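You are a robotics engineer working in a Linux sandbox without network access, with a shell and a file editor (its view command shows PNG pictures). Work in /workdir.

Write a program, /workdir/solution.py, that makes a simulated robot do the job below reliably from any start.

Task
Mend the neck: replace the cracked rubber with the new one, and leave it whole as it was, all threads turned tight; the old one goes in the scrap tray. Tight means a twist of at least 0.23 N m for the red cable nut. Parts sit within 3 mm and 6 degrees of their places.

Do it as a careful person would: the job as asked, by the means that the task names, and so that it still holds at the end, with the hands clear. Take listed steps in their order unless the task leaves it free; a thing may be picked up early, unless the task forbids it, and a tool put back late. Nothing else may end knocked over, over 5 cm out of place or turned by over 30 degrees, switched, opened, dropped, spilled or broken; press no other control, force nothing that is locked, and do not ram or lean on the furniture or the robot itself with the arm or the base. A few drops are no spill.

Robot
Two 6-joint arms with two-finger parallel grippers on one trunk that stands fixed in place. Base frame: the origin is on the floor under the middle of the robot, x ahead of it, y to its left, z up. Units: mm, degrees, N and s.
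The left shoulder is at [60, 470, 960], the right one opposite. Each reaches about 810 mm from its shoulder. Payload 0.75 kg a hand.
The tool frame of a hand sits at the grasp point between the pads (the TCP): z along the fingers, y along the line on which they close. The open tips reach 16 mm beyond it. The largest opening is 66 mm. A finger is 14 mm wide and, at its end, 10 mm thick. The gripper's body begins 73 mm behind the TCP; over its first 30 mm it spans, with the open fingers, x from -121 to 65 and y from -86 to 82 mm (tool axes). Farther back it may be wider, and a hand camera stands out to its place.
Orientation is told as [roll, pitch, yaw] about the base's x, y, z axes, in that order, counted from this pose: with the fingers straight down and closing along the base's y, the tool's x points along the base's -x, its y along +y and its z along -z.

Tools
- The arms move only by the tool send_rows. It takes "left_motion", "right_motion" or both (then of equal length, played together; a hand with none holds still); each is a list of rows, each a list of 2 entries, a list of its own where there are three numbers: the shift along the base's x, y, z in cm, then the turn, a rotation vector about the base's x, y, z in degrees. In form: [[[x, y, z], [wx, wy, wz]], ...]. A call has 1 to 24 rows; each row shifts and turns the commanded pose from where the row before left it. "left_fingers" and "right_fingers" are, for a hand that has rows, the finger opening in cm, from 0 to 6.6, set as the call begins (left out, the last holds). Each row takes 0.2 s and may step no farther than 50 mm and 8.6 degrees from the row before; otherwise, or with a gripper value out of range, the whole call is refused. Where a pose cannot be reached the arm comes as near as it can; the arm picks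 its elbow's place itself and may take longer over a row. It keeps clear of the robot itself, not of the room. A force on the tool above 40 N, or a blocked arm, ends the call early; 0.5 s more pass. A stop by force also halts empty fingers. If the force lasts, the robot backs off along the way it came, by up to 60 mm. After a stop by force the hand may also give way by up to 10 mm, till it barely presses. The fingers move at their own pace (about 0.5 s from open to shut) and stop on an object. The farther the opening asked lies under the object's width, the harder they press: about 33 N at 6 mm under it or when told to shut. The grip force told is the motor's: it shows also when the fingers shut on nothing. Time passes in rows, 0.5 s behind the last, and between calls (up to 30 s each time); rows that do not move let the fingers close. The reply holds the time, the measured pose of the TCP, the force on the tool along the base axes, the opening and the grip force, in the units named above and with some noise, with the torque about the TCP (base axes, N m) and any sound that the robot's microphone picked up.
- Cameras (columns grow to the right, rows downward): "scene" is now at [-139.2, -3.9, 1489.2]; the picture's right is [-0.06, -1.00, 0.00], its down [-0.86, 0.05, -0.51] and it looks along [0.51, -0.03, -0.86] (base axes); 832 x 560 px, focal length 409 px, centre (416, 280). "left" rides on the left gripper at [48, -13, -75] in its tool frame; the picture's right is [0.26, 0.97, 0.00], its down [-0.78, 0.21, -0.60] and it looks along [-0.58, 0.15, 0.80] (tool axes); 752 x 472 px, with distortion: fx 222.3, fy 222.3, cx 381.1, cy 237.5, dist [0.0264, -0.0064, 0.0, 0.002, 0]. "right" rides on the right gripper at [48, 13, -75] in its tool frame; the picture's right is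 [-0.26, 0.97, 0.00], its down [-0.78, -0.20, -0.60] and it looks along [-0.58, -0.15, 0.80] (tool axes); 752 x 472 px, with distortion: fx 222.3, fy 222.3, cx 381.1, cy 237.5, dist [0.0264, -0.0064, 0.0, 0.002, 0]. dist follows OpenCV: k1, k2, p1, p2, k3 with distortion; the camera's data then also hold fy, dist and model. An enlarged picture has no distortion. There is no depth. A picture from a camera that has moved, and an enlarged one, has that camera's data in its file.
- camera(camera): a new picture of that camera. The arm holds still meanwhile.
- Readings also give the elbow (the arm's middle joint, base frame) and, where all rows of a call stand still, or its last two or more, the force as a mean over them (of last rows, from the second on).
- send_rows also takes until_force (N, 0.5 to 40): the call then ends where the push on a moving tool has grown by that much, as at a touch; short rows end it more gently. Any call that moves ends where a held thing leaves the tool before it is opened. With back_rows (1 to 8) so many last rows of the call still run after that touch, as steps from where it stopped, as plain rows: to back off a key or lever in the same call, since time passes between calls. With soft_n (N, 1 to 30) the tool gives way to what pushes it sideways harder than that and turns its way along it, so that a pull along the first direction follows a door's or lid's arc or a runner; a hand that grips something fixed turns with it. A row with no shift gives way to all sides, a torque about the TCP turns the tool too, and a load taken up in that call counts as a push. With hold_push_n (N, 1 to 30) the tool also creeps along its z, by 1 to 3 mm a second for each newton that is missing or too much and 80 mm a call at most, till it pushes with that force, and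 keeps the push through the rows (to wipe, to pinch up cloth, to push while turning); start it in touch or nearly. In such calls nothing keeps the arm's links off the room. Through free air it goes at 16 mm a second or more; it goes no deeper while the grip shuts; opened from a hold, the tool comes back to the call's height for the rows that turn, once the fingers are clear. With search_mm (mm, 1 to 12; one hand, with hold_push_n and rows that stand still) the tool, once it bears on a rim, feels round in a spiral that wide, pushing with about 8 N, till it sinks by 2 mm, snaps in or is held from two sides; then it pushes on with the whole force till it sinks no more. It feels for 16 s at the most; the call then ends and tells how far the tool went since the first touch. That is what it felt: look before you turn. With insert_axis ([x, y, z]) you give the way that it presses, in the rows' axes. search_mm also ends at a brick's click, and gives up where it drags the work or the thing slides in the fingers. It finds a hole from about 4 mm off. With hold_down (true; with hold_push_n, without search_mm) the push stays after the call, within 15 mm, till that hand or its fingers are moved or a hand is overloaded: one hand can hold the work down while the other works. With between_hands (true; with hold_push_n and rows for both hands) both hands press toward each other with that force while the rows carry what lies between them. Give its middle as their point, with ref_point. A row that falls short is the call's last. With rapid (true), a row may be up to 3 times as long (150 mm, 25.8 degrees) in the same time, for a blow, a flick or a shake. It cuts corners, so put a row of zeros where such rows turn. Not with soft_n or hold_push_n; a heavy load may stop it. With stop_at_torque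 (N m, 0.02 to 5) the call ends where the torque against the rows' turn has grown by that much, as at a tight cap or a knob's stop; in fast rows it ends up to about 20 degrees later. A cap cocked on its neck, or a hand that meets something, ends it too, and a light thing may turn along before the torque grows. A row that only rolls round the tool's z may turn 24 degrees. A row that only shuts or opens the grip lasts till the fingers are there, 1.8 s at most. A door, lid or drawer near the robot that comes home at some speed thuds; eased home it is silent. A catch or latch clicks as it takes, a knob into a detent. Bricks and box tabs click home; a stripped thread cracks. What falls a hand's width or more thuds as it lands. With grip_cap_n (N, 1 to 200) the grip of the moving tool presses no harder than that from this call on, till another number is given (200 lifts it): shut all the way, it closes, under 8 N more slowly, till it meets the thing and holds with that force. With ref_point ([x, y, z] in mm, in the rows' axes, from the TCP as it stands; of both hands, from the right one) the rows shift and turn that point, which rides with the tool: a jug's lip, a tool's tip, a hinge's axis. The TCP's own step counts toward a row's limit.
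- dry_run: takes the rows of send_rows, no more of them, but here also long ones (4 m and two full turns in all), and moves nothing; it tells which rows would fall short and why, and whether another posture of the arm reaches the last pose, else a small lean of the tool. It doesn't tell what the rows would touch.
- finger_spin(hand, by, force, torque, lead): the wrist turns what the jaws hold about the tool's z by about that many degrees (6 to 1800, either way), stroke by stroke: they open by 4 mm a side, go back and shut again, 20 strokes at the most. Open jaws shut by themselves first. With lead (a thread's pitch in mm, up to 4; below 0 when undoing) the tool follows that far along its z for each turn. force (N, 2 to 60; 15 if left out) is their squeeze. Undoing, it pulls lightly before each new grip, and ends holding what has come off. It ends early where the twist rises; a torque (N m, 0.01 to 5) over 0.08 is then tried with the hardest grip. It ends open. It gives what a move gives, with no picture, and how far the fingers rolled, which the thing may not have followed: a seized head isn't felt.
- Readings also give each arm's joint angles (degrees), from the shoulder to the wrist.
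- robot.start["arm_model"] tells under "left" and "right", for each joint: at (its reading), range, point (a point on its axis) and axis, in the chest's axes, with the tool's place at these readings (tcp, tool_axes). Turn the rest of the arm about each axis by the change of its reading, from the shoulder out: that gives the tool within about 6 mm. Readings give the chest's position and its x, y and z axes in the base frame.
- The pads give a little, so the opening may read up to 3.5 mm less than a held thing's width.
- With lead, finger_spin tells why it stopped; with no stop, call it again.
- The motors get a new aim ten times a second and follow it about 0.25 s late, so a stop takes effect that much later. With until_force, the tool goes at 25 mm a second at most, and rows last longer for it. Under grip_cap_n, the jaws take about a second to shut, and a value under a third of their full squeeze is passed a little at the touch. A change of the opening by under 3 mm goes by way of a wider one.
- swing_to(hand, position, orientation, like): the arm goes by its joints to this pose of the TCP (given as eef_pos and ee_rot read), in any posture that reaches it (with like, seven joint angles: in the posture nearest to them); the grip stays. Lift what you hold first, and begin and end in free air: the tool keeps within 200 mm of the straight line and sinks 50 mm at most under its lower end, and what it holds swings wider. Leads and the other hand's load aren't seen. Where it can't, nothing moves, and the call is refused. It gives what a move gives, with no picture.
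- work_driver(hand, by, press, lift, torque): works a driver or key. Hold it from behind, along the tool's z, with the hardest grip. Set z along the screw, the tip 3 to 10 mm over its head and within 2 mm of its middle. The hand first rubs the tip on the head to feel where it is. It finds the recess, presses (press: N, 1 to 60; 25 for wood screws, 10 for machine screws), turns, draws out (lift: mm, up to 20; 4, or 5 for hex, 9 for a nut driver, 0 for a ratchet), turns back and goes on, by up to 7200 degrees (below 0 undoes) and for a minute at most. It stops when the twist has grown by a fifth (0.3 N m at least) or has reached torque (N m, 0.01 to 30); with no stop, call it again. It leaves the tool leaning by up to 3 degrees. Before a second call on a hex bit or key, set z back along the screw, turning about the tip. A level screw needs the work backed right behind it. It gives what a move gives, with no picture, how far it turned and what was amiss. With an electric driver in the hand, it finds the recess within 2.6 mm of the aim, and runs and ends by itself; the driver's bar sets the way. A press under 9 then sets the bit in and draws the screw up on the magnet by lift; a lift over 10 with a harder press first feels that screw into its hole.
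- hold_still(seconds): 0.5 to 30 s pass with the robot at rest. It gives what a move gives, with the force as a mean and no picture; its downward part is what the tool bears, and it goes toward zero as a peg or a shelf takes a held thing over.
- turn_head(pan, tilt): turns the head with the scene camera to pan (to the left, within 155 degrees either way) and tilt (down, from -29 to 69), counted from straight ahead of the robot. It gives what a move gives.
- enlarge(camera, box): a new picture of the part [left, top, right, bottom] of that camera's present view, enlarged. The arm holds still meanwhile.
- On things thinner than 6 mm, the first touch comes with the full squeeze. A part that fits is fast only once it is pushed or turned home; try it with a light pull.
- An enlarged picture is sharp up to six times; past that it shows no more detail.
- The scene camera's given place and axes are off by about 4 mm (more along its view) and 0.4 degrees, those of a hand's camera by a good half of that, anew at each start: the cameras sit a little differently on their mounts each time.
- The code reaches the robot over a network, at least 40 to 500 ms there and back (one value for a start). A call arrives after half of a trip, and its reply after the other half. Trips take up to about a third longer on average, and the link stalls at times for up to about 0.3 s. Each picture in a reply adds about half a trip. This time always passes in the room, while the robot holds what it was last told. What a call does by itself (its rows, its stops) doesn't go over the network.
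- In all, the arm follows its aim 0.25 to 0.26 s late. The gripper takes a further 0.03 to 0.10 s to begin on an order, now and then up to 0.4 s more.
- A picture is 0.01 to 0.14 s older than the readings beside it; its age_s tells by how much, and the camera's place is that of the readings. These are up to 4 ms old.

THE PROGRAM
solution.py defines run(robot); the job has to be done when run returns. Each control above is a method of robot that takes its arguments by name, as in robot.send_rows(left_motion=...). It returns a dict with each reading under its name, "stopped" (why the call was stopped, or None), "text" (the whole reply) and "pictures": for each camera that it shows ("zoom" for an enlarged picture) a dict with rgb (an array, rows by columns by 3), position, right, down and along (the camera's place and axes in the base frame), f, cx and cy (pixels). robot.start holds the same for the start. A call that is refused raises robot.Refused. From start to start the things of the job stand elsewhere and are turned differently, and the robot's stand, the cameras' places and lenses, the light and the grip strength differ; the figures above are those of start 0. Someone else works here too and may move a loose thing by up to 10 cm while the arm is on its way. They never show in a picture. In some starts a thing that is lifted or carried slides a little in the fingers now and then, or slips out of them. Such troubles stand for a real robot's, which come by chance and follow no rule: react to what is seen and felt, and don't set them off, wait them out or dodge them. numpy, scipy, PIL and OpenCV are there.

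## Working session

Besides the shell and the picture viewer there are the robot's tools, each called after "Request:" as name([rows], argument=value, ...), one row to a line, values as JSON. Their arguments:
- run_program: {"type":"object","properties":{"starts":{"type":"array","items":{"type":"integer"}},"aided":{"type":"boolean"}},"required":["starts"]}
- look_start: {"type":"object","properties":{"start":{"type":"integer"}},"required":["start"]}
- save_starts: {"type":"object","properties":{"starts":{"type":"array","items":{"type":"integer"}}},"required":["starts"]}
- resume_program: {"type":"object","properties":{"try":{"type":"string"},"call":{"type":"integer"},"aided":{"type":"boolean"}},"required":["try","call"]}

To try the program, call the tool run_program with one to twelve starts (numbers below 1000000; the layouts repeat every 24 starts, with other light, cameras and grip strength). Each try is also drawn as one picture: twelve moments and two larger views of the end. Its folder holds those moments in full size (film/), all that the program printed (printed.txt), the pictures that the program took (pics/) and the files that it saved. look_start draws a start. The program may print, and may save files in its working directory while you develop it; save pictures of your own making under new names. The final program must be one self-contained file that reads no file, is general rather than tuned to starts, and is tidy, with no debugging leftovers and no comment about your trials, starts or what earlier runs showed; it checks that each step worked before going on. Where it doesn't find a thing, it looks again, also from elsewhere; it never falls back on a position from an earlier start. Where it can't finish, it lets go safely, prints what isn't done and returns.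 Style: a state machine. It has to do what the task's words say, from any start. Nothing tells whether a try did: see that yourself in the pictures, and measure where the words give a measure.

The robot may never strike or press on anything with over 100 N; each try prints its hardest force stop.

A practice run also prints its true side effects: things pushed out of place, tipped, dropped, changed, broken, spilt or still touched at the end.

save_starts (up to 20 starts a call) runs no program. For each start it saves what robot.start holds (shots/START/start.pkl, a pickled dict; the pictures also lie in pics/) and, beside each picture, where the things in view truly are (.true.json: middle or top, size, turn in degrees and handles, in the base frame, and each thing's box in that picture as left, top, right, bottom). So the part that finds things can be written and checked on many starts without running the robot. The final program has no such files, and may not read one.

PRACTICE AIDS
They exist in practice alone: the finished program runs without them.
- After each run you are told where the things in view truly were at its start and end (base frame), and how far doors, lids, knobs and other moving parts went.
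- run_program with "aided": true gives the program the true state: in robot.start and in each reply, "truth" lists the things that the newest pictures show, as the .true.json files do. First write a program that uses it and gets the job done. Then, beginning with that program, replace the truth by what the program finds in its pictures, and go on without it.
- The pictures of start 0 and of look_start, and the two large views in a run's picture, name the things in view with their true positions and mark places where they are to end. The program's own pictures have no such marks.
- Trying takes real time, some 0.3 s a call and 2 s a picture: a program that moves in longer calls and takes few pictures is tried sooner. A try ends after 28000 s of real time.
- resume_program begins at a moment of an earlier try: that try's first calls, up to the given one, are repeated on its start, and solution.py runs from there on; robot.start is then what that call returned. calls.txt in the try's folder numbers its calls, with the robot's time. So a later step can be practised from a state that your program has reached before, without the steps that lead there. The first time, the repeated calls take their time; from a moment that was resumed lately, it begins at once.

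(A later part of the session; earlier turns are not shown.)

View /workdir/runs/030_start1009/film.png

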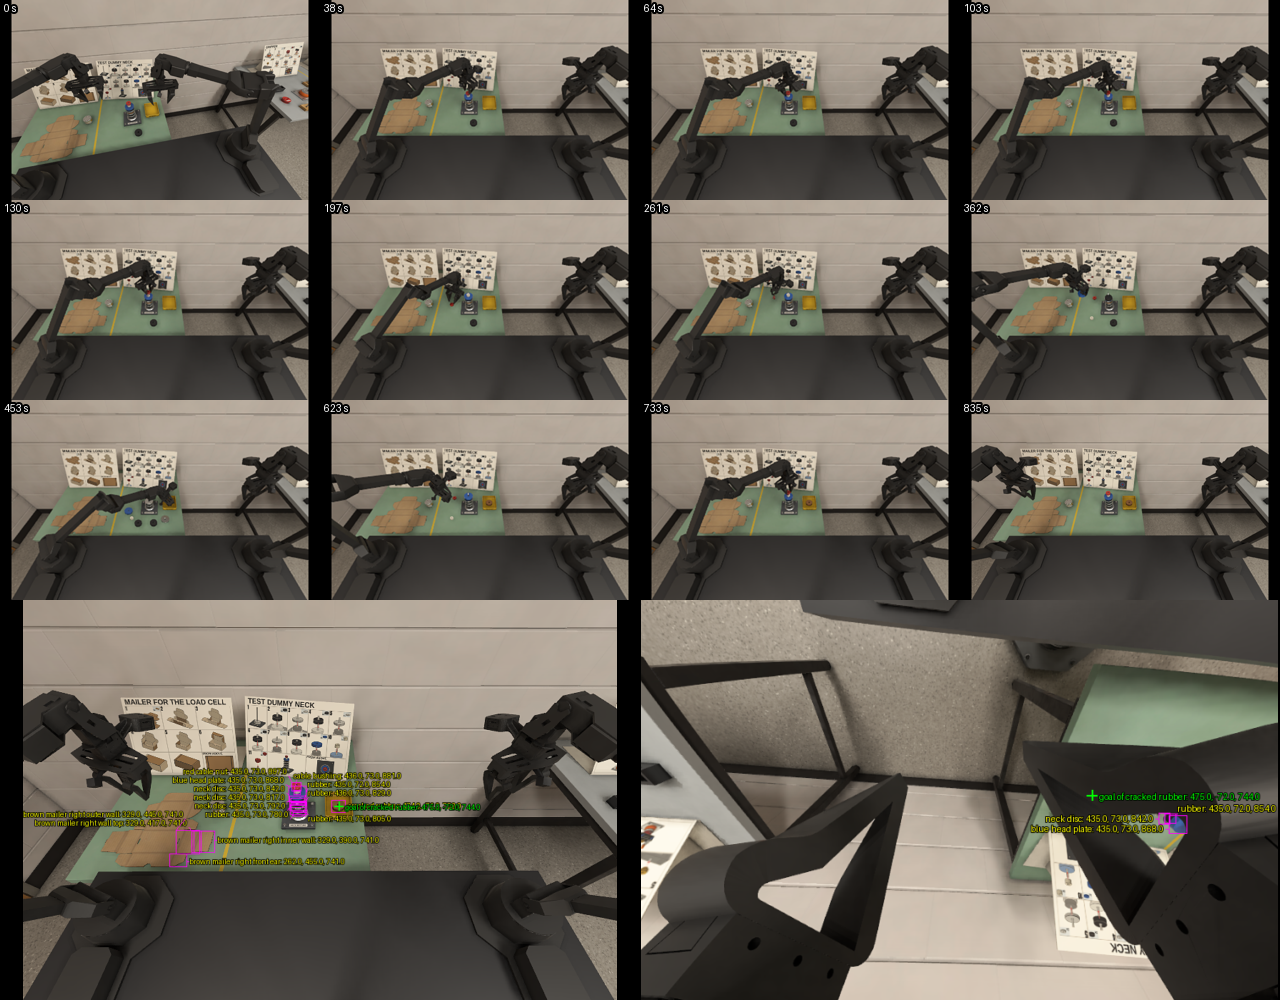

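Request:
run_program(starts=[1012,1013,1014,1015,1016,1017,1018,1019,1020,1021,1022,1023])

```text
start 1012: the program ran to its end; ended at 757 s after 382 calls; force stops 0; side effects: none; picture: runs/031_start1012/film.png
truly, at the start (base frame, mm): rubber middle [435.0, 123.0, 780.0], turned -90.0 degrees; neck disc middle [435.0, 123.0, 792.0], turned -90.0 degrees; rubber middle [435.0, 123.0, 805.0], turned -90.0 degrees; neck disc middle [435.0, 123.0, 817.0], turned -90.0 degrees; rubber middle [547.0, 158.0, 748.0], turned 34.0 degrees; neck disc middle [435.0, 123.0, 842.0], turned -90.0 degrees; rubber middle [435.0, 123.0, 855.0], turned -90.0 degrees; blue head plate middle [435.0, 123.0, 869.0], turned -90.0 degrees; cable bushing middle [435.0, 123.0, 882.0], turned -90.0 degrees; red cable nut middle [435.0, 123.0, 897.0], turned -90.0 degrees; cracked rubber middle [435.0, 123.0, 830.0], turned -90.0 degrees; neck scrap top [475.0, -22.0, 744.0], turned -90.0 degrees; scrap tray middle [475.0, -22.0, 752.0], turned -90.0 degrees; brown mailer right inner wall middle [329.0, 440.0, 741.0], turned to -0.0 degrees (shut 90.0, open 0.0); load cell middle [469.0, 423.0, 758.0], turned -90.0 degrees
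truly, at the end (base frame, mm): rubber middle [435.0, 123.0, 780.0], turned -90.0 degrees; neck disc middle [435.0, 123.0, 792.0], turned -90.0 degrees; rubber middle [435.0, 123.0, 805.0], turned -90.0 degrees; neck disc middle [435.0, 123.0, 817.0], turned -90.0 degrees; rubber middle [434.0, 123.0, 829.0], turned 84.0 degrees; neck disc middle [435.0, 122.0, 842.0], turned -142.0 degrees; rubber middle [435.0, 122.0, 854.0], turned -89.0 degrees; blue head plate middle [435.0, 122.0, 868.0], turned -90.0 degrees; cable bushing middle [435.0, 122.0, 881.0], turned -90.0 degrees; red cable nut middle [435.0, 123.0, 897.0], turned -100.0 degrees; cracked rubber middle [475.0, -24.0, 752.0], turned -97.0 degrees; neck scrap top [475.0, -22.0, 744.0], turned -90.0 degrees; brown mailer right inner wall middle [329.0, 440.0, 741.0], turned to -0.0 degrees (shut 90.0, open 0.0); brown mailer right wall top middle [329.0, 467.0, 741.0], turned to -0.0 degrees (shut 90.0, open 0.0); brown mailer right front ear middle [262.0, 504.0, 741.0], turned to -0.0 degrees (shut 90.0, open 0.0); brown mailer right outer wall middle [329.0, 495.0, 741.0], turned to -0.0 degrees (shut 90.0, open 0.0)
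truly, parts that move: brown mailer right inner wall turns from 90 (shut) to 0 (open) degrees: -0 at the start, -0 to -0 on the way, -0 at the end; brown mailer right wall top turns from 90 (shut) to 0 (open) degrees: -0 at the start, -0 to -0 on the way, -0 at the end; brown mailer right front ear turns from 90 (shut) to 0 (open) degrees: -0 at the start, -0 to -0 on the way, -0 at the end; brown mailer right outer wall turns from 90 (shut) to 0 (open) degrees: -0 at the start, -0 to -0 on the way, -0 at the end; brown mailer right lid wing turns from 90 (shut) to 0 (open) degrees: 0 at the start, 0 to 0 on the way, 0 at the end; brown mailer right back ear turns from 90 (shut) to 0 (open) degrees: 0 at the start, 0 to 0 on the way, 0 at the end
Setback in fetch: the neck disc is not where it was seen
The neck is mended and the cracked rubber lies in the scrap tray.

start 1013: the program ran to its end; ended at 748 s after 359 calls; force stops 0; side effects: none; picture: runs/031_start1013/film.png
truly, at the start (base frame, mm): rubber middle [485.0, 123.0, 780.0], turned -90.0 degrees; neck disc middle [485.0, 123.0, 792.0], turned -90.0 degrees; rubber middle [485.0, 123.0, 805.0], turned -90.0 degrees; neck disc middle [485.0, 123.0, 817.0], turned -90.0 degrees; rubber middle [418.0, 250.0, 748.0], turned 162.0 degrees; neck disc middle [485.0, 123.0, 842.0], turned -90.0 degrees; rubber middle [485.0, 123.0, 855.0], turned -90.0 degrees; blue head plate middle [485.0, 123.0, 869.0], turned -90.0 degrees; cable bushing middle [485.0, 123.0, 882.0], turned -90.0 degrees; red cable nut middle [485.0, 123.0, 897.0], turned -90.0 degrees; cracked rubber middle [485.0, 123.0, 830.0], turned -90.0 degrees; neck scrap top [525.0, -22.0, 744.0], turned -90.0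 degrees; scrap tray middle [525.0, -22.0, 752.0], turned -90.0 degrees
truly, at the end (base frame, mm): rubber middle [485.0, 123.0, 780.0], turned -90.0 degrees; neck disc middle [485.0, 123.0, 792.0], turned -90.0 degrees; rubber middle [485.0, 123.0, 805.0], turned -90.0 degrees; neck disc middle [485.0, 123.0, 817.0], turned -90.0 degrees; rubber middle [486.0, 123.0, 829.0], turned 169.0 degrees; neck disc middle [485.0, 123.0, 842.0], turned -90.0 degrees; rubber middle [485.0, 123.0, 854.0], turned -91.0 degrees; blue head plate middle [486.0, 123.0, 868.0], turned -91.0 degrees; cable bushing middle [485.0, 123.0, 881.0], turned -90.0 degrees; red cable nut middle [485.0, 123.0, 897.0], turned 85.0 degrees; cracked rubber middle [527.0, -20.0, 752.0], turned -97.0 degrees; neck scrap top [526.0, -23.0, 744.0], turned -90.0 degrees; brown mailer right front ear middle [312.0, 504.0, 741.0], turned to -0.0 degrees (shut 90.0, open 0.0); brown mailer right inner wall middle [379.0, 440.0, 741.0], turned to -0.0 degrees (shut 90.0, open 0.0); brown mailer right wall top middle [379.0, 467.0, 741.0], turned to -0.0 degrees (shut 90.0, open 0.0); brown mailer right outer wall middle [379.0, 495.0, 741.0], turned to -0.0 degrees (shut 90.0, open 0.0)
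truly, parts that move: brown mailer right front ear turns from 90 (shut) to 0 (open) degrees: -0 at the start, -0 to -0 on the way, -0 at the end; brown mailer right inner wall turns from 90 (shut) to 0 (open) degrees: -0 at the start, -0 to -0 on the way, -0 at the end; brown mailer right wall top turns from 90 (shut) to 0 (open) degrees: -0 at the start, -0 to -0 on the way, -0 at the end; brown mailer right outer wall turns from 90 (shut) to 0 (open) degrees: -0 at the start, -0 to -0 on the way, -0 at the end; brown mailer right back ear turns from 90 (shut) to 0 (open) degrees: 0 at the start, 0 to 0 on the way, 0 at the end
The neck is mended and the cracked rubber lies in the scrap tray.

start 1014: the program ran to its end; ended at 947 s after 481 calls; force stops 0; side effects: none; picture: runs/031_start1014/film.png
truly, at the start (base frame, mm): rubber middle [485.0, 73.0, 780.0], turned -90.0 degrees; neck disc middle [485.0, 73.0, 792.0], turned -90.0 degrees; rubber middle [485.0, 73.0, 805.0], turned -90.0 degrees; neck disc middle [485.0, 73.0, 817.0], turned -90.0 degrees; rubber middle [482.0, 292.0, 748.0], turned 115.0 degrees; neck disc middle [485.0, 73.0, 842.0], turned -90.0 degrees; rubber middle [485.0, 73.0, 855.0], turned -90.0 degrees; blue head plate middle [485.0, 73.0, 869.0], turned -90.0 degrees; cable bushing middle [485.0, 73.0, 882.0], turned -90.0 degrees; red cable nut middle [485.0, 73.0, 897.0], turned -90.0 degrees; cracked rubber middle [485.0, 73.0, 830.0], turned -90.0 degrees; neck scrap top [525.0, -72.0, 744.0], turned -90.0 degrees; brown mailer right inner wall middle [379.0, 390.0, 741.0], turned to -0.0 degrees (shut 90.0, open 0.0); scrap tray middle [525.0, -72.0, 752.0], turned -90.0 degrees; brown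 mailer right wall top middle [379.0, 417.0, 741.0], turned to -0.0 degrees (shut 90.0, open 0.0); load cell middle [519.0, 373.0, 758.0], turned -90.0 degrees
truly, at the end (base frame, mm): rubber middle [485.0, 73.0, 780.0], turned -90.0 degrees; neck disc middle [485.0, 73.0, 792.0], turned -90.0 degrees; rubber middle [485.0, 73.0, 805.0], turned -90.0 degrees; neck disc middle [485.0, 73.0, 817.0], turned -90.0 degrees; rubber middle [485.0, 73.0, 829.0], turned 95.0 degrees; neck disc middle [485.0, 73.0, 842.0], turned -90.0 degrees; rubber middle [485.0, 73.0, 854.0], turned -90.0 degrees; blue head plate middle [485.0, 73.0, 868.0], turned -90.0 degrees; cable bushing middle [486.0, 73.0, 881.0], turned -90.0 degrees; red cable nut middle [485.0, 73.0, 897.0], turned -179.0 degrees; cracked rubber middle [509.0, -73.0, 752.0], turned -114.0 degrees; neck scrap top [525.0, -72.0, 744.0], turned -90.0 degrees; brown mailer right front ear middle [312.0, 454.0, 741.0], turned to -0.0 degrees (shut 90.0, open 0.0); brown mailer right inner wall middle [379.0, 390.0, 741.0], turned to -0.0 degrees (shut 90.0, open 0.0); brown mailer right wall top middle [379.0, 417.0, 741.0], turned to -0.0 degrees (shut 90.0, open 0.0); brown mailer right outer wall middle [379.0, 445.0, 741.0], turned to -0.0 degrees (shut 90.0, open 0.0)
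truly, parts that move: brown mailer right inner wall turns from 90 (shut) to 0 (open) degrees: -0 at the start, -0 to -0 on the way, -0 at the end; brown mailer right wall top turns from 90 (shut) to 0 (open) degrees: -0 at the start, -0 to -0 on the way, -0 at the end; brown mailer right front ear turns from 90 (shut) to 0 (open) degrees: -0 at the start, -0 to -0 on the way, -0 at the end; brown mailer right outer wall turns from 90 (shut) to 0 (open) degrees: -0 at the start, -0 to -0 on the way, -0 at the end; brown mailer right back ear turns from 90 (shut) to 0 (open) degrees: 0 at the start, 0 to 0 on the way, 0 at the end
Setback in tighten: the thread has not taken
The neck is mended and the cracked rubber lies in the scrap tray.

start 1015: the program ran to its end; ended at 873 s after 399 calls; force stops 0; side effects: none; picture: runs/031_start1015/film.png
truly, at the start (base frame, mm): rubber middle [385.0, -27.0, 780.0], turned -90.0 degrees; neck disc middle [385.0, -27.0, 792.0], turned -90.0 degrees; rubber middle [385.0, -27.0, 805.0], turned -90.0 degrees; neck disc middle [385.0, -27.0, 817.0], turned -90.0 degrees; rubber middle [413.0, 95.0, 748.0], turned 48.0 degrees; neck disc middle [385.0, -27.0, 842.0], turned -90.0 degrees; rubber middle [385.0, -27.0, 855.0], turned -90.0 degrees; blue head plate middle [385.0, -27.0, 869.0], turned -90.0 degrees; cable bushing middle [385.0, -27.0, 882.0], turned -90.0 degrees; red cable nut middle [385.0, -27.0, 897.0], turned -90.0 degrees; cracked rubber middle [385.0, -27.0, 830.0], turned -90.0 degrees; neck scrap top [425.0, -172.0, 744.0], turned -90.0 degrees; load cell middle [419.0, 273.0, 758.0], turned -90.0 degrees; brown mailer right inner wall middle [279.0, 290.0, 741.0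], turned to -0.0 degrees (shut 90.0, open 0.0); brown mailer right wall top middle [279.0, 317.0, 741.0], turned to -0.0 degrees (shut 90.0, open 0.0); scrap tray middle [425.0, -172.0, 752.0], turned -90.0 degrees
truly, at the end (base frame, mm): rubber middle [385.0, -27.0, 780.0], turned -90.0 degrees; neck disc middle [385.0, -27.0, 792.0], turned -90.0 degrees; rubber middle [385.0, -27.0, 804.0], turned -90.0 degrees; neck disc middle [385.0, -27.0, 817.0], turned -90.0 degrees; rubber middle [385.0, -28.0, 829.0], turned 38.0 degrees; neck disc middle [386.0, -27.0, 842.0], turned -90.0 degrees; rubber middle [385.0, -28.0, 854.0], turned -75.0 degrees; blue head plate middle [385.0, -28.0, 868.0], turned -79.0 degrees; cable bushing middle [385.0, -28.0, 881.0], turned -90.0 degrees; red cable nut middle [385.0, -27.0, 897.0], turned 50.0 degrees; cracked rubber middle [426.0, -175.0, 752.0], turned -105.0 degrees; neck scrap top [425.0, -172.0, 744.0], turned -90.0 degrees; brown mailer front wall middle [211.0, 443.0, 741.0], turned to 0.0 degrees (shut 90.0, open 0.0); brown mailer middle [279.0, 443.0, 741.0], turned -90.0 degrees; brown mailer right front ear middle [212.0, 354.0, 741.0], turned to -0.0 degrees (shut 90.0, open 0.0); brown mailer right outer wall middle [279.0, 345.0, 741.0], turned to -0.0 degrees (shut 90.0, open 0.0)
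truly, parts that move: brown mailer right inner wall turns from 90 (shut) to 0 (open) degrees: -0 at the start, -0 to -0 on the way, -0 at the end; brown mailer right wall top turns from 90 (shut) to 0 (open) degrees: -0 at the start, -0 to -0 on the way, -0 at the end; brown mailer right front ear turns from 90 (shut) to 0 (open) degrees: -0 at the start, -0 to -0 on the way, -0 at the end; brown mailer right outer wall turns from 90 (shut) to 0 (open) degrees: -0 at the start, -0 to -0 on the way, -0 at the end; brown mailer front wall turns from 90 (shut) to 0 (open) degrees: 0 at the start, 0 to 0 on the way, 0 at the end; brown mailer right lid wing turns from 90 (shut) to 0 (open) degrees: 0 at the start, 0 to 0 on the way, 0 at the end; brown mailer right back ear turns from 90 (shut) to 0 (open) degrees: 0 at the start, 0 to 0 on the way, 0 at the end
Setback in tighten: stopped in row 6 (right hand): the held thing left the tool; the commanded pose is now the measured one
The neck is mended and the cracked rubber lies in the scrap tray.

start 1016: the program ran to its end; ended at 766 s after 380 calls; force stops 0; side effects: none; picture: runs/031_start1016/film.png
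truly, at the start (base frame, mm): rubber middle [435.0, 123.0, 780.0], turned -90.0 degrees; neck disc middle [435.0, 123.0, 792.0], turned -90.0 degrees; rubber middle [435.0, 123.0, 805.0], turned -90.0 degrees; neck disc middle [435.0, 123.0, 817.0], turned -90.0 degrees; rubber middle [543.0, 210.0, 748.0], turned 89.0 degrees; neck disc middle [435.0, 123.0, 842.0], turned -90.0 degrees; rubber middle [435.0, 123.0, 855.0], turned -90.0 degrees; blue head plate middle [435.0, 123.0, 869.0], turned -90.0 degrees; cable bushing middle [435.0, 123.0, 882.0], turned -90.0 degrees; red cable nut middle [435.0, 123.0, 897.0], turned -90.0 degrees; cracked rubber middle [435.0, 123.0, 830.0], turned -90.0 degrees; neck scrap top [475.0, -22.0, 744.0], turned -90.0 degrees; scrap tray middle [475.0, -22.0, 752.0], turned -90.0 degrees; load cell middle [469.0, 423.0, 758.0], turned -90.0 degrees; brown mailer right inner wall middle [329.0, 440.0, 741.0], turned to -0.0 degrees (shut 90.0, open 0.0); brown mailer right wall top middle [329.0, 467.0, 741.0], turned to -0.0 degrees (shut 90.0, open 0.0)
truly, at the end (base frame, mm): rubber middle [435.0, 123.0, 780.0], turned -90.0 degrees; neck disc middle [435.0, 123.0, 792.0], turned -90.0 degrees; rubber middle [435.0, 123.0, 804.0], turned -90.0 degrees; neck disc middle [435.0, 123.0, 817.0], turned -90.0 degrees; rubber middle [436.0, 123.0, 829.0], turned 90.0 degrees; neck disc middle [436.0, 122.0, 842.0], turned -94.0 degrees; rubber middle [435.0, 122.0, 854.0], turned -89.0 degrees; blue head plate middle [436.0, 122.0, 868.0], turned -90.0 degrees; cable bushing middle [436.0, 122.0, 881.0], turned -89.0 degrees; red cable nut middle [435.0, 123.0, 897.0], turned -122.0 degrees; cracked rubber middle [475.0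, -23.0, 752.0], turned -97.0 degrees; neck scrap top [475.0, -22.0, 744.0], turned -90.0 degrees; brown mailer right inner wall middle [329.0, 440.0, 741.0], turned to -0.0 degrees (shut 90.0, open 0.0); brown mailer right front ear middle [262.0, 504.0, 741.0], turned to -0.0 degrees (shut 90.0, open 0.0); brown mailer right wall top middle [329.0, 467.0, 741.0], turned to -0.0 degrees (shut 90.0, open 0.0); brown mailer right outer wall middle [329.0, 495.0, 741.0], turned to -0.0 degrees (shut 90.0, open 0.0)
truly, parts that move: brown mailer right inner wall turns from 90 (shut) to 0 (open) degrees: -0 at the start, -0 to -0 on the way, -0 at the end; brown mailer right wall top turns from 90 (shut) to 0 (open) degrees: -0 at the start, -0 to -0 on the way, -0 at the end; brown mailer right front ear turns from 90 (shut) to 0 (open) degrees: -0 at the start, -0 to -0 on the way, -0 at the end; brown mailer right outer wall turns from 90 (shut) to 0 (open) degrees: -0 at the start, -0 to -0 on the way, -0 at the end; brown mailer right lid wing turns from 90 (shut) to 0 (open) degrees: 0 at the start, 0 to 0 on the way, 0 at the end; brown mailer right back ear turns from 90 (shut) to 0 (open) degrees: 0 at the start, 0 to 0 on the way, 0 at the end
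Setback in fetch: the fingers did not get the cable nut
The neck is mended and the cracked rubber lies in the scrap tray.

start 1017: the program ran to its end; ended at 729 s after 381 calls; force stops 0; side effects: none; picture: runs/031_start1017/film.png
truly, at the start (base frame, mm): rubber middle [435.0, 23.0, 780.0], turned -90.0 degrees; neck disc middle [435.0, 23.0, 792.0], turned -90.0 degrees; rubber middle [435.0, 23.0, 805.0], turned -90.0 degrees; neck disc middle [435.0, 23.0, 817.0], turned -90.0 degrees; rubber middle [358.0, 126.0, 748.0], turned -35.0 degrees; neck disc middle [435.0, 23.0, 842.0], turned -90.0 degrees; rubber middle [435.0, 23.0, 855.0], turned -90.0 degrees; blue head plate middle [435.0, 23.0, 869.0], turned -90.0 degrees; cable bushing middle [435.0, 23.0, 882.0], turned -90.0 degrees; red cable nut middle [435.0, 23.0, 897.0], turned -90.0 degrees; cracked rubber middle [435.0, 23.0, 830.0], turned -90.0 degrees; neck scrap top [475.0, -122.0, 744.0], turned -90.0 degrees; scrap tray middle [475.0, -122.0, 752.0], turned -90.0 degrees; brown mailer right inner wall middle [329.0, 340.0, 741.0], turned to -0.0 degrees (shut 90.0, open 0.0); load cell middle [469.0, 323.0, 758.0], turned -90.0 degrees; brown mailer right wall top middle [329.0, 367.0, 741.0], turned to -0.0 degrees (shut 90.0, open 0.0)
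truly, at the end (base frame, mm): rubber middle [435.0, 23.0, 780.0], turned -90.0 degrees; neck disc middle [435.0, 23.0, 792.0], turned -90.0 degrees; rubber middle [435.0, 23.0, 805.0], turned -90.0 degrees; neck disc middle [435.0, 23.0, 817.0], turned -90.0 degrees; rubber middle [435.0, 23.0, 829.0], turned -36.0 degrees; neck disc middle [434.0, 22.0, 842.0], turned -90.0 degrees; rubber middle [435.0, 23.0, 854.0], turned -88.0 degrees; blue head plate middle [434.0, 23.0, 868.0], turned -90.0 degrees; cable bushing middle [434.0, 23.0, 881.0], turned -90.0 degrees; red cable nut middle [435.0, 23.0, 897.0], turned 10.0 degrees; cracked rubber middle [475.0, -121.0, 752.0], turned -102.0 degrees; neck scrap top [475.0, -122.0, 744.0], turned -90.0 degrees; brown mailer right front ear middle [262.0, 404.0, 741.0], turned to -0.0 degrees (shut 90.0, open 0.0); brown mailer right outer wall middle [329.0, 395.0, 741.0], turned to -0.0 degrees (shut 90.0, open 0.0); brown mailer right wall top middle [329.0, 367.0, 741.0], turned to -0.0 degrees (shut 90.0, open 0.0); brown mailer front wall middle [261.0, 493.0, 741.0], turned to 0.0 degrees (shut 90.0, open 0.0)
truly, parts that move: brown mailer right inner wall turns from 90 (shut) to 0 (open) degrees: -0 at the start, -0 to -0 on the way, -0 at the end; brown mailer right wall top turns from 90 (shut) to 0 (open) degrees: -0 at the start, -0 to -0 on the way, -0 at the end; brown mailer right front ear turns from 90 (shut) to 0 (open) degrees: -0 at the start, -0 to -0 on the way, -0 at the end; brown mailer right outer wall turns from 90 (shut) to 0 (open) degrees: -0 at the start, -0 to -0 on the way, -0 at the end; brown mailer front wall turns from 90 (shut) to 0 (open) degrees: 0 at the start, 0 to 0 on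 the way, 0 at the end; brown mailer right back ear turns from 90 (shut) to 0 (open) degrees: 0 at the start, 0 to 0 on the way, 0 at the end; brown mailer right lid wing turns from 90 (shut) to 0 (open) degrees: 0 at the start, 0 to 0 on the way, 0 at the end
The neck is mended and the cracked rubber lies in the scrap tray.

start 1018: the program ran to its end; ended at 704 s after 368 calls; force stops 0; side effects: none; picture: runs/031_start1018/film.png
truly, at the start (base frame, mm): rubber middle [435.0, 123.0, 780.0], turned -90.0 degrees; neck disc middle [435.0, 123.0, 792.0], turned -90.0 degrees; rubber middle [435.0, 123.0, 805.0], turned -90.0 degrees; neck disc middle [435.0, 123.0, 817.0], turned -90.0 degrees; rubber middle [308.0, 92.0, 748.0], turned -55.0 degrees; neck disc middle [435.0, 123.0, 842.0], turned -90.0 degrees; rubber middle [435.0, 123.0, 855.0], turned -90.0 degrees; blue head plate middle [435.0, 123.0, 869.0], turned -90.0 degrees; cable bushing middle [435.0, 123.0, 882.0], turned -90.0 degrees; red cable nut middle [435.0, 123.0, 897.0], turned -90.0 degrees; cracked rubber middle [435.0, 123.0, 830.0], turned -90.0 degrees; neck scrap top [475.0, -22.0, 744.0], turned -90.0 degrees; scrap tray middle [475.0, -22.0, 752.0], turned -90.0 degrees; load cell middle [469.0, 423.0, 758.0], turned -90.0 degrees; brown mailer right inner wall middle [329.0, 440.0, 741.0], turned to -0.0 degrees (shut 90.0, open 0.0); leaflet middle [679.0, 126.0, 873.0], turned -90.0 degrees
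truly, at the end (base frame, mm): rubber middle [435.0, 123.0, 780.0], turned -90.0 degrees; neck disc middle [435.0, 123.0, 792.0], turned -90.0 degrees; rubber middle [435.0, 123.0, 804.0], turned -90.0 degrees; neck disc middle [435.0, 123.0, 817.0], turned -90.0 degrees; rubber middle [435.0, 122.0, 829.0], turned -11.0 degrees; neck disc middle [435.0, 122.0, 842.0], turned -91.0 degrees; rubber middle [435.0, 123.0, 854.0], turned -90.0 degrees; blue head plate middle [435.0, 122.0, 868.0], turned -90.0 degrees; cable bushing middle [435.0, 123.0, 881.0], turned -90.0 degrees; red cable nut middle [435.0, 123.0, 897.0], turned 63.0 degrees; cracked rubber middle [474.0, -24.0, 752.0], turned -97.0 degrees; neck scrap top [475.0, -22.0, 744.0], turned -90.0 degrees; brown mailer right inner wall middle [329.0, 440.0, 741.0], turned to -0.0 degrees (shut 90.0, open 0.0); brown mailer right wall top middle [329.0, 467.0, 741.0], turned to -0.0 degrees (shut 90.0, open 0.0); brown mailer right front ear middle [262.0, 504.0, 741.0], turned to -0.0 degrees (shut 90.0, open 0.0); brown mailer right outer wall middle [329.0, 495.0, 741.0], turned to -0.0 degrees (shut 90.0, open 0.0)
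truly, parts that move: brown mailer right inner wall turns from 90 (shut) to 0 (open) degrees: -0 at the start, -0 to -0 on the way, -0 at the end; brown mailer right wall top turns from 90 (shut) to 0 (open) degrees: -0 at the start, -0 to -0 on the way, -0 at the end; brown mailer right front ear turns from 90 (shut) to 0 (open) degrees: -0 at the start, -0 to -0 on the way, -0 at the end; brown mailer right outer wall turns from 90 (shut) to 0 (open) degrees: -0 at the start, -0 to -0 on the way, -0 at the end; brown mailer right back ear turns from 90 (shut) to 0 (open) degrees: 0 at the start, 0 to 0 on the way, 0 at the end; brown mailer right lid wing turns from 90 (shut) to 0 (open) degrees: 0 at the start, 0 to 0 on the way, 0 at the end
Setback in take_off: stopped in row 10 (left hand): the held thing left the tool; the commanded pose is now the measured one
The neck is mended and the cracked rubber lies in the scrap tray.

start 1019: the program ran to its end; ended at 793 s after 381 calls; force stops 0; side effects: none; picture: runs/031_start1019/film.png
truly, at the start (base frame, mm): rubber middle [385.0, -27.0, 780.0], turned -90.0 degrees; neck disc middle [385.0, -27.0, 792.0], turned -90.0 degrees; rubber middle [385.0, -27.0, 805.0], turned -90.0 degrees; neck disc middle [385.0, -27.0, 817.0], turned -90.0 degrees; rubber middle [497.0, 41.0, 748.0], turned -30.0 degrees; neck disc middle [385.0, -27.0, 842.0], turned -90.0 degrees; rubber middle [385.0, -27.0, 855.0], turned -90.0 degrees; blue head plate middle [385.0, -27.0, 869.0], turned -90.0 degrees; cable bushing middle [385.0, -27.0, 882.0], turned -90.0 degrees; red cable nut middle [385.0, -27.0, 897.0], turned -90.0 degrees; cracked rubber middle [385.0, -27.0, 830.0], turned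 -90.0 degrees; neck scrap top [348.0, 118.0, 744.0], turned -70.0 degrees; scrap tray middle [348.0, 118.0, 752.0], turned -70.0 degrees; load cell middle [419.0, 273.0, 758.0], turned -90.0 degrees; brown mailer right inner wall middle [279.0, 290.0, 741.0], turned to -0.0 degrees (shut 90.0, open 0.0); brown mailer right wall top middle [279.0, 317.0, 741.0], turned to -0.0 degrees (shut 90.0, open 0.0)
truly, at the end (base frame, mm): rubber middle [385.0, -27.0, 780.0], turned -90.0 degrees; neck disc middle [385.0, -27.0, 792.0], turned -90.0 degrees; rubber middle [385.0, -27.0, 805.0], turned -90.0 degrees; neck disc middle [385.0, -27.0, 817.0], turned -90.0 degrees; rubber middle [386.0, -27.0, 829.0], turned -27.0 degrees; neck disc middle [386.0, -27.0, 842.0], turned -90.0 degrees; rubber middle [385.0, -27.0, 854.0], turned -89.0 degrees; blue head plate middle [385.0, -27.0, 868.0], turned -89.0 degrees; cable bushing middle [385.0, -27.0, 881.0], turned -90.0 degrees; red cable nut middle [385.0, -27.0, 897.0], turned -84.0 degrees; cracked rubber middle [348.0, 119.0, 752.0], turned -84.0 degrees; neck scrap top [348.0, 118.0, 744.0], turned -70.0 degrees; brown mailer front wall middle [211.0, 443.0, 741.0], turned to 0.0 degrees (shut 90.0, open 0.0); brown mailer right front ear middle [212.0, 354.0, 741.0], turned to -0.0 degrees (shut 90.0, open 0.0); brown mailer middle [279.0, 443.0, 741.0], turned -90.0 degrees; brown mailer right outer wall middle [279.0, 345.0, 741.0], turned to -0.0 degrees (shut 90.0, open 0.0)
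truly, parts that move: brown mailer right inner wall turns from 90 (shut) to 0 (open) degrees: -0 at the start, -0 to -0 on the way, -0 at the end; brown mailer right wall top turns from 90 (shut) to 0 (open) degrees: -0 at the start, -0 to -0 on the way, -0 at the end; brown mailer right front ear turns from 90 (shut) to 0 (open) degrees: -0 at the start, -0 to -0 on the way, -0 at the end; brown mailer right outer wall turns from 90 (shut) to 0 (open) degrees: -0 at the start, -0 to -0 on the way, -0 at the end; brown mailer front wall turns from 90 (shut) to 0 (open) degrees: 0 at the start, 0 to 0 on the way, 0 at the end; brown mailer right lid wing turns from 90 (shut) to 0 (open) degrees: 0 at the start, 0 to 0 on the way, 0 at the end
The neck is mended and the cracked rubber lies in the scrap tray.

start 1020: the program ran to its end; ended at 745 s after 360 calls; force stops 0; side effects: none; picture: runs/031_start1020/film.png
truly, at the start (base frame, mm): neck disc middle [435.0, 123.0, 792.0], turned -90.0 degrees; rubber middle [435.0, 123.0, 805.0], turned -90.0 degrees; neck disc middle [435.0, 123.0, 817.0], turned -90.0 degrees; rubber middle [305.0, 65.0, 748.0], turned 167.0 degrees; neck disc middle [435.0, 123.0, 842.0], turned -90.0 degrees; rubber middle [435.0, 123.0, 855.0], turned -90.0 degrees; blue head plate middle [435.0, 123.0, 869.0], turned -90.0 degrees; cable bushing middle [435.0, 123.0, 882.0], turned -90.0 degrees; red cable nut middle [435.0, 123.0, 897.0], turned -90.0 degrees; cracked rubber middle [435.0, 123.0, 830.0], turned -90.0 degrees; neck scrap top [475.0, -22.0, 744.0], turned -90.0 degrees; scrap tray middle [475.0, -22.0, 752.0], turned -90.0 degrees
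truly, at the end (base frame, mm): rubber middle [435.0, 123.0, 780.0], turned -90.0 degrees; neck disc middle [435.0, 123.0, 792.0], turned -90.0 degrees; rubber middle [435.0, 123.0, 805.0], turned -90.0 degrees; neck disc middle [435.0, 123.0, 817.0], turned -90.0 degrees; rubber middle [435.0, 123.0, 829.0], turned 123.0 degrees; neck disc middle [435.0, 123.0, 842.0], turned -90.0 degrees; rubber middle [435.0, 123.0, 854.0], turned -90.0 degrees; blue head plate middle [435.0, 123.0, 868.0], turned -90.0 degrees; cable bushing middle [436.0, 123.0, 881.0], turned -76.0 degrees; red cable nut middle [435.0, 123.0, 897.0], turned -107.0 degrees; cracked rubber middle [474.0, -22.0, 752.0], turned -97.0 degrees; neck scrap top [476.0, -23.0, 744.0], turned -90.0 degrees; brown mailer right inner wall middle [329.0, 440.0, 741.0], turned to -0.0 degrees (shut 90.0, open 0.0); brown mailer right front ear middle [262.0, 504.0, 741.0], turned to -0.0 degrees (shut 90.0, open 0.0); brown mailer right wall top middle [329.0, 467.0, 741.0], turned to -0.0 degrees (shut 90.0, open 0.0); brown mailer right outer wall middle [329.0, 495.0, 741.0], turned to -0.0 degrees (shut 90.0, open 0.0)
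truly, parts that move: brown mailer right inner wall turns from 90 (shut) to 0 (open) degrees: -0 at the start, -0 to -0 on the way, -0 at the end; brown mailer right wall top turns from 90 (shut) to 0 (open) degrees: -0 at the start, -0 to -0 on the way, -0 at the end; brown mailer right front ear turns from 90 (shut) to 0 (open) degrees: -0 at the start, -0 to -0 on the way, -0 at the end; brown mailer right outer wall turns from 90 (shut) to 0 (open) degrees: -0 at the start, -0 to -0 on the way, -0 at the end; brown mailer right back ear turns from 90 (shut) to 0 (open) degrees: 0 at the start, 0 to 0 on the way, 0 at the end; brown mailer right lid wing turns from 90 (shut) to 0 (open) degrees: 0 at the start, 0 to 0 on the way, 0 at the end
The neck is mended and the cracked rubber lies in the scrap tray.

start 1021: the program ran to its end; ended at 857 s after 381 calls; force stops 0; side effects: none; picture: runs/031_start1021/film.png
truly, at the start (base frame, mm): rubber middle [435.0, 23.0, 780.0], turned -90.0 degrees; neck disc middle [435.0, 23.0, 792.0], turned -90.0 degrees; rubber middle [435.0, 23.0, 805.0], turned -90.0 degrees; neck disc middle [435.0, 23.0, 817.0], turned -90.0 degrees; rubber middle [581.0, -46.0, 748.0], turned 122.0 degrees; neck disc middle [435.0, 23.0, 842.0], turned -90.0 degrees; rubber middle [435.0, 23.0, 855.0], turned -90.0 degrees; blue head plate middle [435.0, 23.0, 869.0], turned -90.0 degrees; cable bushing middle [435.0, 23.0, 882.0], turned -90.0 degrees; red cable nut middle [435.0, 23.0, 897.0], turned -90.0 degrees; cracked rubber middle [435.0, 23.0, 830.0], turned -90.0 degrees; neck scrap top [376.0, 150.0, 744.0], turned -5.0 degrees; scrap tray middle [376.0, 150.0, 752.0], turned -5.0 degrees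; brown mailer right inner wall middle [329.0, 340.0, 741.0], turned to -0.0 degrees (shut 90.0, open 0.0); brown mailer right wall top middle [329.0, 367.0, 741.0], turned to -0.0 degrees (shut 90.0, open 0.0); load cell middle [469.0, 323.0, 758.0], turned -90.0 degrees
truly, at the end (base frame, mm): rubber middle [435.0, 23.0, 780.0], turned -90.0 degrees; neck disc middle [435.0, 23.0, 792.0], turned -90.0 degrees; rubber middle [435.0, 23.0, 804.0], turned -90.0 degrees; neck disc middle [435.0, 23.0, 817.0], turned -90.0 degrees; rubber middle [435.0, 23.0, 829.0], turned 135.0 degrees; neck disc middle [435.0, 22.0, 842.0], turned -87.0 degrees; rubber middle [435.0, 22.0, 854.0], turned -90.0 degrees; blue head plate middle [435.0, 22.0, 868.0], turned -90.0 degrees; cable bushing middle [435.0, 22.0, 881.0], turned -88.0 degrees; red cable nut middle [435.0, 23.0, 897.0], turned 66.0 degrees; cracked rubber middle [377.0, 150.0, 752.0], turned -85.0 degrees; neck scrap top [377.0, 149.0, 744.0], turned -5.0 degrees; brown mailer right front ear middle [262.0, 404.0, 741.0], turned to -0.0 degrees (shut 90.0, open 0.0); brown mailer right outer wall middle [329.0, 395.0, 741.0], turned to -0.0 degrees (shut 90.0, open 0.0); brown mailer front wall middle [261.0, 493.0, 741.0], turned to 0.0 degrees (shut 90.0, open 0.0); brown mailer right wall top middle [329.0, 367.0, 741.0], turned to -0.0 degrees (shut 90.0, open 0.0)
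truly, parts that move: brown mailer right inner wall turns from 90 (shut) to 0 (open) degrees: -0 at the start, -0 to -0 on the way, -0 at the end; brown mailer right wall top turns from 90 (shut) to 0 (open) degrees: -0 at the start, -0 to -0 on the way, -0 at the end; brown mailer right front ear turns from 90 (shut) to 0 (open) degrees: -0 at the start, -0 to -0 on the way, -0 at the end; brown mailer right outer wall turns from 90 (shut) to 0 (open) degrees: -0 at the start, -0 to -0 on the way, -0 at the end; brown mailer right lid wing turns from 90 (shut) to 0 (open) degrees: 0 at the start, 0 to 0 on the way, 0 at the end; brown mailer front wall turns from 90 (shut) to 0 (open) degrees: 0 at the start, 0 to 0 on the way, 0 at the end; brown mailer right back ear turns from 90 (shut) to 0 (open) degrees: 0 at the start, 0 to 0 on the way, 0 at the end; brown mailer tuck flap turns from 90 (shut) to 0 (open) degrees: -0 at the start, -0 to -0 on the way, -0 at the end
The neck is mended and the cracked rubber lies in the scrap tray.

start 1022: the program ran to its end; ended at 799 s after 383 calls; force stops 0; side effects: none; picture: runs/031_start1022/film.png
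truly, at the start (base frame, mm): rubber middle [435.0, -27.0, 780.0], turned -90.0 degrees; neck disc middle [435.0, -27.0, 792.0], turned -90.0 degrees; rubber middle [435.0, -27.0, 805.0], turned -90.0 degrees; neck disc middle [435.0, -27.0, 817.0], turned -90.0 degrees; rubber middle [376.0, 134.0, 748.0], turned 47.0 degrees; neck disc middle [435.0, -27.0, 842.0], turned -90.0 degrees; rubber middle [435.0, -27.0, 855.0], turned -90.0 degrees; blue head plate middle [435.0, -27.0, 869.0], turned -90.0 degrees; cable bushing middle [435.0, -27.0, 882.0], turned -90.0 degrees; red cable nut middle [435.0, -27.0, 897.0], turned -90.0 degrees; cracked rubber middle [435.0, -27.0, 830.0], turned -90.0 degrees; neck scrap top [475.0, -172.0, 744.0], turned -90.0 degrees; scrap tray middle [475.0, -172.0, 752.0], turned -90.0 degrees; brown mailer right inner wall middle [329.0, 290.0, 741.0], turned to -0.0 degrees (shut 90.0, open 0.0); brown mailer right wall top middle [329.0, 317.0, 741.0], turned to -0.0 degrees (shut 90.0, open 0.0); load cell middle [469.0, 273.0, 758.0], turned -90.0 degrees
truly, at the end (base frame, mm): rubber middle [435.0, -27.0, 780.0], turned -90.0 degrees; neck disc middle [435.0, -27.0, 792.0], turned -90.0 degrees; rubber middle [435.0, -27.0, 804.0], turned -90.0 degrees; neck disc middle [435.0, -27.0, 817.0], turned -90.0 degrees; rubber middle [435.0, -27.0, 829.0], turned 41.0 degrees; neck disc middle [435.0, -27.0, 842.0], turned -91.0 degrees; rubber middle [435.0, -27.0, 854.0], turned -90.0 degrees; blue head plate middle [435.0, -27.0, 868.0], turned -90.0 degrees; cable bushing middle [436.0, -27.0, 881.0], turned -90.0 degrees; red cable nut middle [435.0, -27.0, 897.0], turned 52.0 degrees; cracked rubber middle [478.0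, -174.0, 752.0], turned -104.0 degrees; neck scrap top [475.0, -172.0, 744.0], turned -90.0 degrees; brown mailer front wall middle [261.0, 443.0, 741.0], turned to 0.0 degrees (shut 90.0, open 0.0); brown mailer right front ear middle [262.0, 354.0, 741.0], turned to -0.0 degrees (shut 90.0, open 0.0); brown mailer middle [329.0, 443.0, 741.0], turned -90.0 degrees; brown mailer right outer wall middle [329.0, 345.0, 741.0], turned to -0.0 degrees (shut 90.0, open 0.0)
truly, parts that move: brown mailer right inner wall turns from 90 (shut) to 0 (open) degrees: -0 at the start, -0 to -0 on the way, -0 at the end; brown mailer right wall top turns from 90 (shut) to 0 (open) degrees: -0 at the start, -0 to -0 on the way, -0 at the end; brown mailer front wall turns from 90 (shut) to 0 (open) degrees: 0 at the start, 0 to 0 on the way, 0 at the end; brown mailer right front ear turns from 90 (shut) to 0 (open) degrees: -0 at the start, -0 to -0 on the way, -0 at the end; brown mailer right outer wall turns from 90 (shut) to 0 (open) degrees: -0 at the start, -0 to -0 on the way, -0 at the end
The neck is mended and the cracked rubber lies in the scrap tray.

start 1023: the program ran to its end; ended at 860 s after 373 calls; force stops 0; side effects: none; picture: runs/031_start1023/film.png
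truly, at the start (base frame, mm): rubber middle [435.0, 123.0, 780.0], turned -90.0 degrees; neck disc middle [435.0, 123.0, 792.0], turned -90.0 degrees; rubber middle [435.0, 123.0, 805.0], turned -90.0 degrees; neck disc middle [435.0, 123.0, 817.0], turned -90.0 degrees; rubber middle [481.0, 316.0, 748.0], turned 95.0 degrees; neck disc middle [435.0, 123.0, 842.0], turned -90.0 degrees; rubber middle [435.0, 123.0, 855.0], turned -90.0 degrees; blue head plate middle [435.0, 123.0, 869.0], turned -90.0 degrees; cable bushing middle [435.0, 123.0, 882.0], turned -90.0 degrees; red cable nut middle [435.0, 123.0, 897.0], turned -90.0 degrees; cracked rubber middle [435.0, 123.0, 830.0], turned -90.0 degrees; neck scrap top [475.0, -22.0, 744.0], turned -90.0 degrees; scrap tray middle [475.0, -22.0, 752.0], turned -90.0 degrees
truly, at the end (base frame, mm): rubber middle [436.0, 123.0, 780.0], turned -90.0 degrees; neck disc middle [436.0, 123.0, 792.0], turned -90.0 degrees; rubber middle [436.0, 123.0, 804.0], turned -90.0 degrees; neck disc middle [436.0, 123.0, 817.0], turned -90.0 degrees; rubber middle [435.0, 123.0, 829.0], turned 71.0 degrees; neck disc middle [435.0, 123.0, 842.0], turned -93.0 degrees; rubber middle [435.0, 123.0, 854.0], turned -91.0 degrees; blue head plate middle [435.0, 123.0, 868.0], turned -90.0 degrees; cable bushing middle [436.0, 123.0, 881.0], turned -90.0 degrees; red cable nut middle [435.0, 123.0, 897.0], turned -135.0 degrees; cracked rubber middle [475.0, -21.0, 752.0], turned -97.0 degrees; neck scrap top [475.0, -22.0, 744.0], turned -90.0 degrees; brown mailer right inner wall middle [329.0, 440.0, 741.0], turned to -0.0 degrees (shut 90.0, open 0.0); brown mailer right wall top middle [329.0, 467.0, 741.0], turned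 to -0.0 degrees (shut 90.0, open 0.0); brown mailer right front ear middle [262.0, 504.0, 741.0], turned to -0.0 degrees (shut 90.0, open 0.0); brown mailer right outer wall middle [329.0, 495.0, 741.0], turned to -0.0 degrees (shut 90.0, open 0.0)
truly, parts that move: brown mailer right inner wall turns from 90 (shut) to 0 (open) degrees: -0 at the start, -0 to -0 on the way, -0 at the end; brown mailer right wall top turns from 90 (shut) to 0 (open) degrees: -0 at the start, -0 to -0 on the way, -0 at the end; brown mailer right front ear turns from 90 (shut) to 0 (open) degrees: -0 at the start, -0 to -0 on the way, -0 at the end; brown mailer right outer wall turns from 90 (shut) to 0 (open) degrees: -0 at the start, -0 to -0 on the way, -0 at the end; brown mailer right back ear turns from 90 (shut) to 0 (open) degrees: 0 at the start, 0 to 0 on the way, 0 at the end; brown mailer right lid wing turns from 90 (shut) to 0 (open) degrees: 0 at the start, 0 to 0 on the way, 0 at the end
The neck is mended and the cracked rubber lies in the scrap tray.
```

```bash
cd /workdir
cp solution.py dev/final_030.py; md5sum solution.py runs/031_start1014/solution.py
tail -13 runs/031_start1014/calls.txt; tail -13 runs/031_start1015/calls.txt
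cat > solution.py <<'EOF'
import numpy as np
from scipy.spatial.transform import Rotation
def run(robot):
    s = robot.start
    side = 'left' if s['left_opening'] < s['right_opening'] else 'right'
    still = [[0, 0, 0], [0, 0, 0]]
    z = (Rotation.from_euler('xyz', s[side + '_ee_rot'], degrees=True).as_matrix() @ np.diag([-1., 1, -1]))[:, 2]
    def go(rows, **o):
        r = robot.send_rows(**{side + '_motion': rows}, **o)
        print('roll %.1f twist %.3f open %.1f' % (r[side + '_joint angles'][-1], np.dot(r[side + '_ft_torque'], z), r[side + '_opening']), r['stopped'])
    print(side, 'as left: roll', s[side + '_joint angles'][-1], 'twist %.3f' % np.dot(s[side + '_ft_torque'], z), s['stopped'])
    go([still] * 2, **{side + '_fingers': 4.4})
    go([[[0, 0, 0], (-2 * z).tolist()]] * 3)
    go([[[0, 0, 0], (2 * z).tolist()]] * 3)
    go([still] * 2, **{side + '_fingers': 0})
    for _ in range(9):
        go([[[0, 0, 0], (2 * z).tolist()]] + [still] * 2)
    go([still] * 2, **{side + '_fingers': 4.4})
    go([[[0, 0, 2], [0, 0, 0]]] * 3)
    robot.camera(camera='scene')
EOF
```

```text
348d8d7086279c6ff167ad899cd160b0  solution.py
348d8d7086279c6ff167ad899cd160b0  runs/031_start1014/solution.py
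469 925.0 s send_rows
470 926.5 s send_rows
471 928.0 s send_rows
472 930.8 s send_rows
473 931.9 s send_rows
474 932.7 s swing_to
475 934.5 s send_rows
476 935.4 s swing_to
477 940.5 s send_rows
478 941.3 s send_rows
479 941.5 s enlarge
480 946.3 s send_rows
481 946.4 s enlarge
387 848.6 s swing_to
388 851.4 s send_rows
389 853.2 s send_rows
390 856.0 s send_rows
391 857.2 s send_rows
392 858.2 s swing_to
393 860.3 s send_rows
394 861.3 s swing_to
395 866.4 s send_rows
396 867.4 s send_rows
397 867.6 s enlarge
398 872.6 s send_rows
399 872.9 s enlarge
```

Request:
resume_program(try="031_start1014", call=472)

```text
start 1014: the program ran to its end; ended at 934 s after 16 calls; force stops 2, the hardest at 40 N; side effects: none; picture: runs/032_start1014/film.png
truly, at the start (base frame, mm): rubber middle [485.0, 73.0, 780.0], turned -90.0 degrees; neck disc middle [485.0, 73.0, 792.0], turned -90.0 degrees; rubber middle [485.0, 73.0, 805.0], turned -90.0 degrees; neck disc middle [485.0, 73.0, 817.0], turned -90.0 degrees; rubber middle [482.0, 292.0, 748.0], turned 115.0 degrees; neck disc middle [485.0, 73.0, 842.0], turned -90.0 degrees; rubber middle [485.0, 73.0, 855.0], turned -90.0 degrees; blue head plate middle [485.0, 73.0, 869.0], turned -90.0 degrees; cable bushing middle [485.0, 73.0, 882.0], turned -90.0 degrees; red cable nut middle [485.0, 73.0, 897.0], turned -90.0 degrees; cracked rubber middle [485.0, 73.0, 830.0], turned -90.0 degrees; neck scrap top [525.0, -72.0, 744.0], turned -90.0 degrees; brown mailer right inner wall middle [379.0, 390.0, 741.0], turned to -0.0 degrees (shut 90.0, open 0.0); scrap tray middle [525.0, -72.0, 752.0], turned -90.0 degrees; brown mailer right wall top middle [379.0, 417.0, 741.0], turned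 to -0.0 degrees (shut 90.0, open 0.0); load cell middle [519.0, 373.0, 758.0], turned -90.0 degrees
truly, at the end (base frame, mm): rubber middle [485.0, 73.0, 780.0], turned -90.0 degrees; neck disc middle [485.0, 73.0, 792.0], turned -90.0 degrees; rubber middle [485.0, 73.0, 805.0], turned -90.0 degrees; neck disc middle [485.0, 73.0, 817.0], turned -90.0 degrees; rubber middle [485.0, 73.0, 829.0], turned 95.0 degrees; neck disc middle [485.0, 73.0, 842.0], turned -90.0 degrees; rubber middle [485.0, 72.0, 854.0], turned -90.0 degrees; blue head plate middle [486.0, 73.0, 868.0], turned -91.0 degrees; cable bushing middle [484.0, 73.0, 881.0], turned -91.0 degrees; red cable nut middle [485.0, 73.0, 897.0], turned -92.0 degrees; cracked rubber middle [508.0, -73.0, 752.0], turned -114.0 degrees; neck scrap top [526.0, -72.0, 744.0], turned -90.0 degrees; scrap tray middle [526.0, -72.0, 752.0], turned -90.0 degrees; leaflet middle [716.0, 93.0, 873.0], turned -85.0 degrees; load cell middle [519.0, 373.0, 758.0], turned -90.0 degrees; brown mailer right inner wall middle [379.0, 390.0, 741.0], turned to -0.0 degrees (shut 90.0, open 0.0)
truly, parts that move: brown mailer right inner wall turns from 90 (shut) to 0 (open) degrees: -0 at the start, -0 to -0 on the way, -0 at the end; brown mailer right wall top turns from 90 (shut) to 0 (open) degrees: -0 at the start, -0 to -0 on the way, -0 at the end; brown mailer right front ear turns from 90 (shut) to 0 (open) degrees: -0 at the start, -0 to -0 on the way, -0 at the end; brown mailer right outer wall turns from 90 (shut) to 0 (open) degrees: -0 at the start, -0 to -0 on the way, -0 at the end; brown mailer right back ear turns from 90 (shut) to 0 (open) degrees: 0 at the start, 0 to 0 on the way, 0 at the end
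left as left: roll 72.6 twist 0.206 stopped in row 10 (left hand): the torque grew by the amount asked; the commanded pose is now the measured one
roll 73.6 twist -0.004 open 43.7 None
roll 80.0 twist 0.026 open 43.7 None
roll 73.9 twist 0.007 open 43.7 None
roll 74.0 twist 0.022 open 28.5 None
roll 73.5 twist -0.206 open 28.5 None
roll 73.0 twist -0.470 open 28.5 None
roll 70.5 twist -0.398 open 28.6 None
roll 68.6 twist -0.355 open 28.9 None
roll 66.2 twist -0.338 open 28.9 None
roll 63.9 twist -0.301 open 28.9 None
roll 61.7 twist -0.235 open 28.9 None
roll 59.4 twist -0.276 open 28.5 None
roll 57.2 twist -0.200 open 28.4 None
roll 56.0 twist -0.027 open 43.7 None
roll 56.5 twist 0.027 open 43.7 None
```

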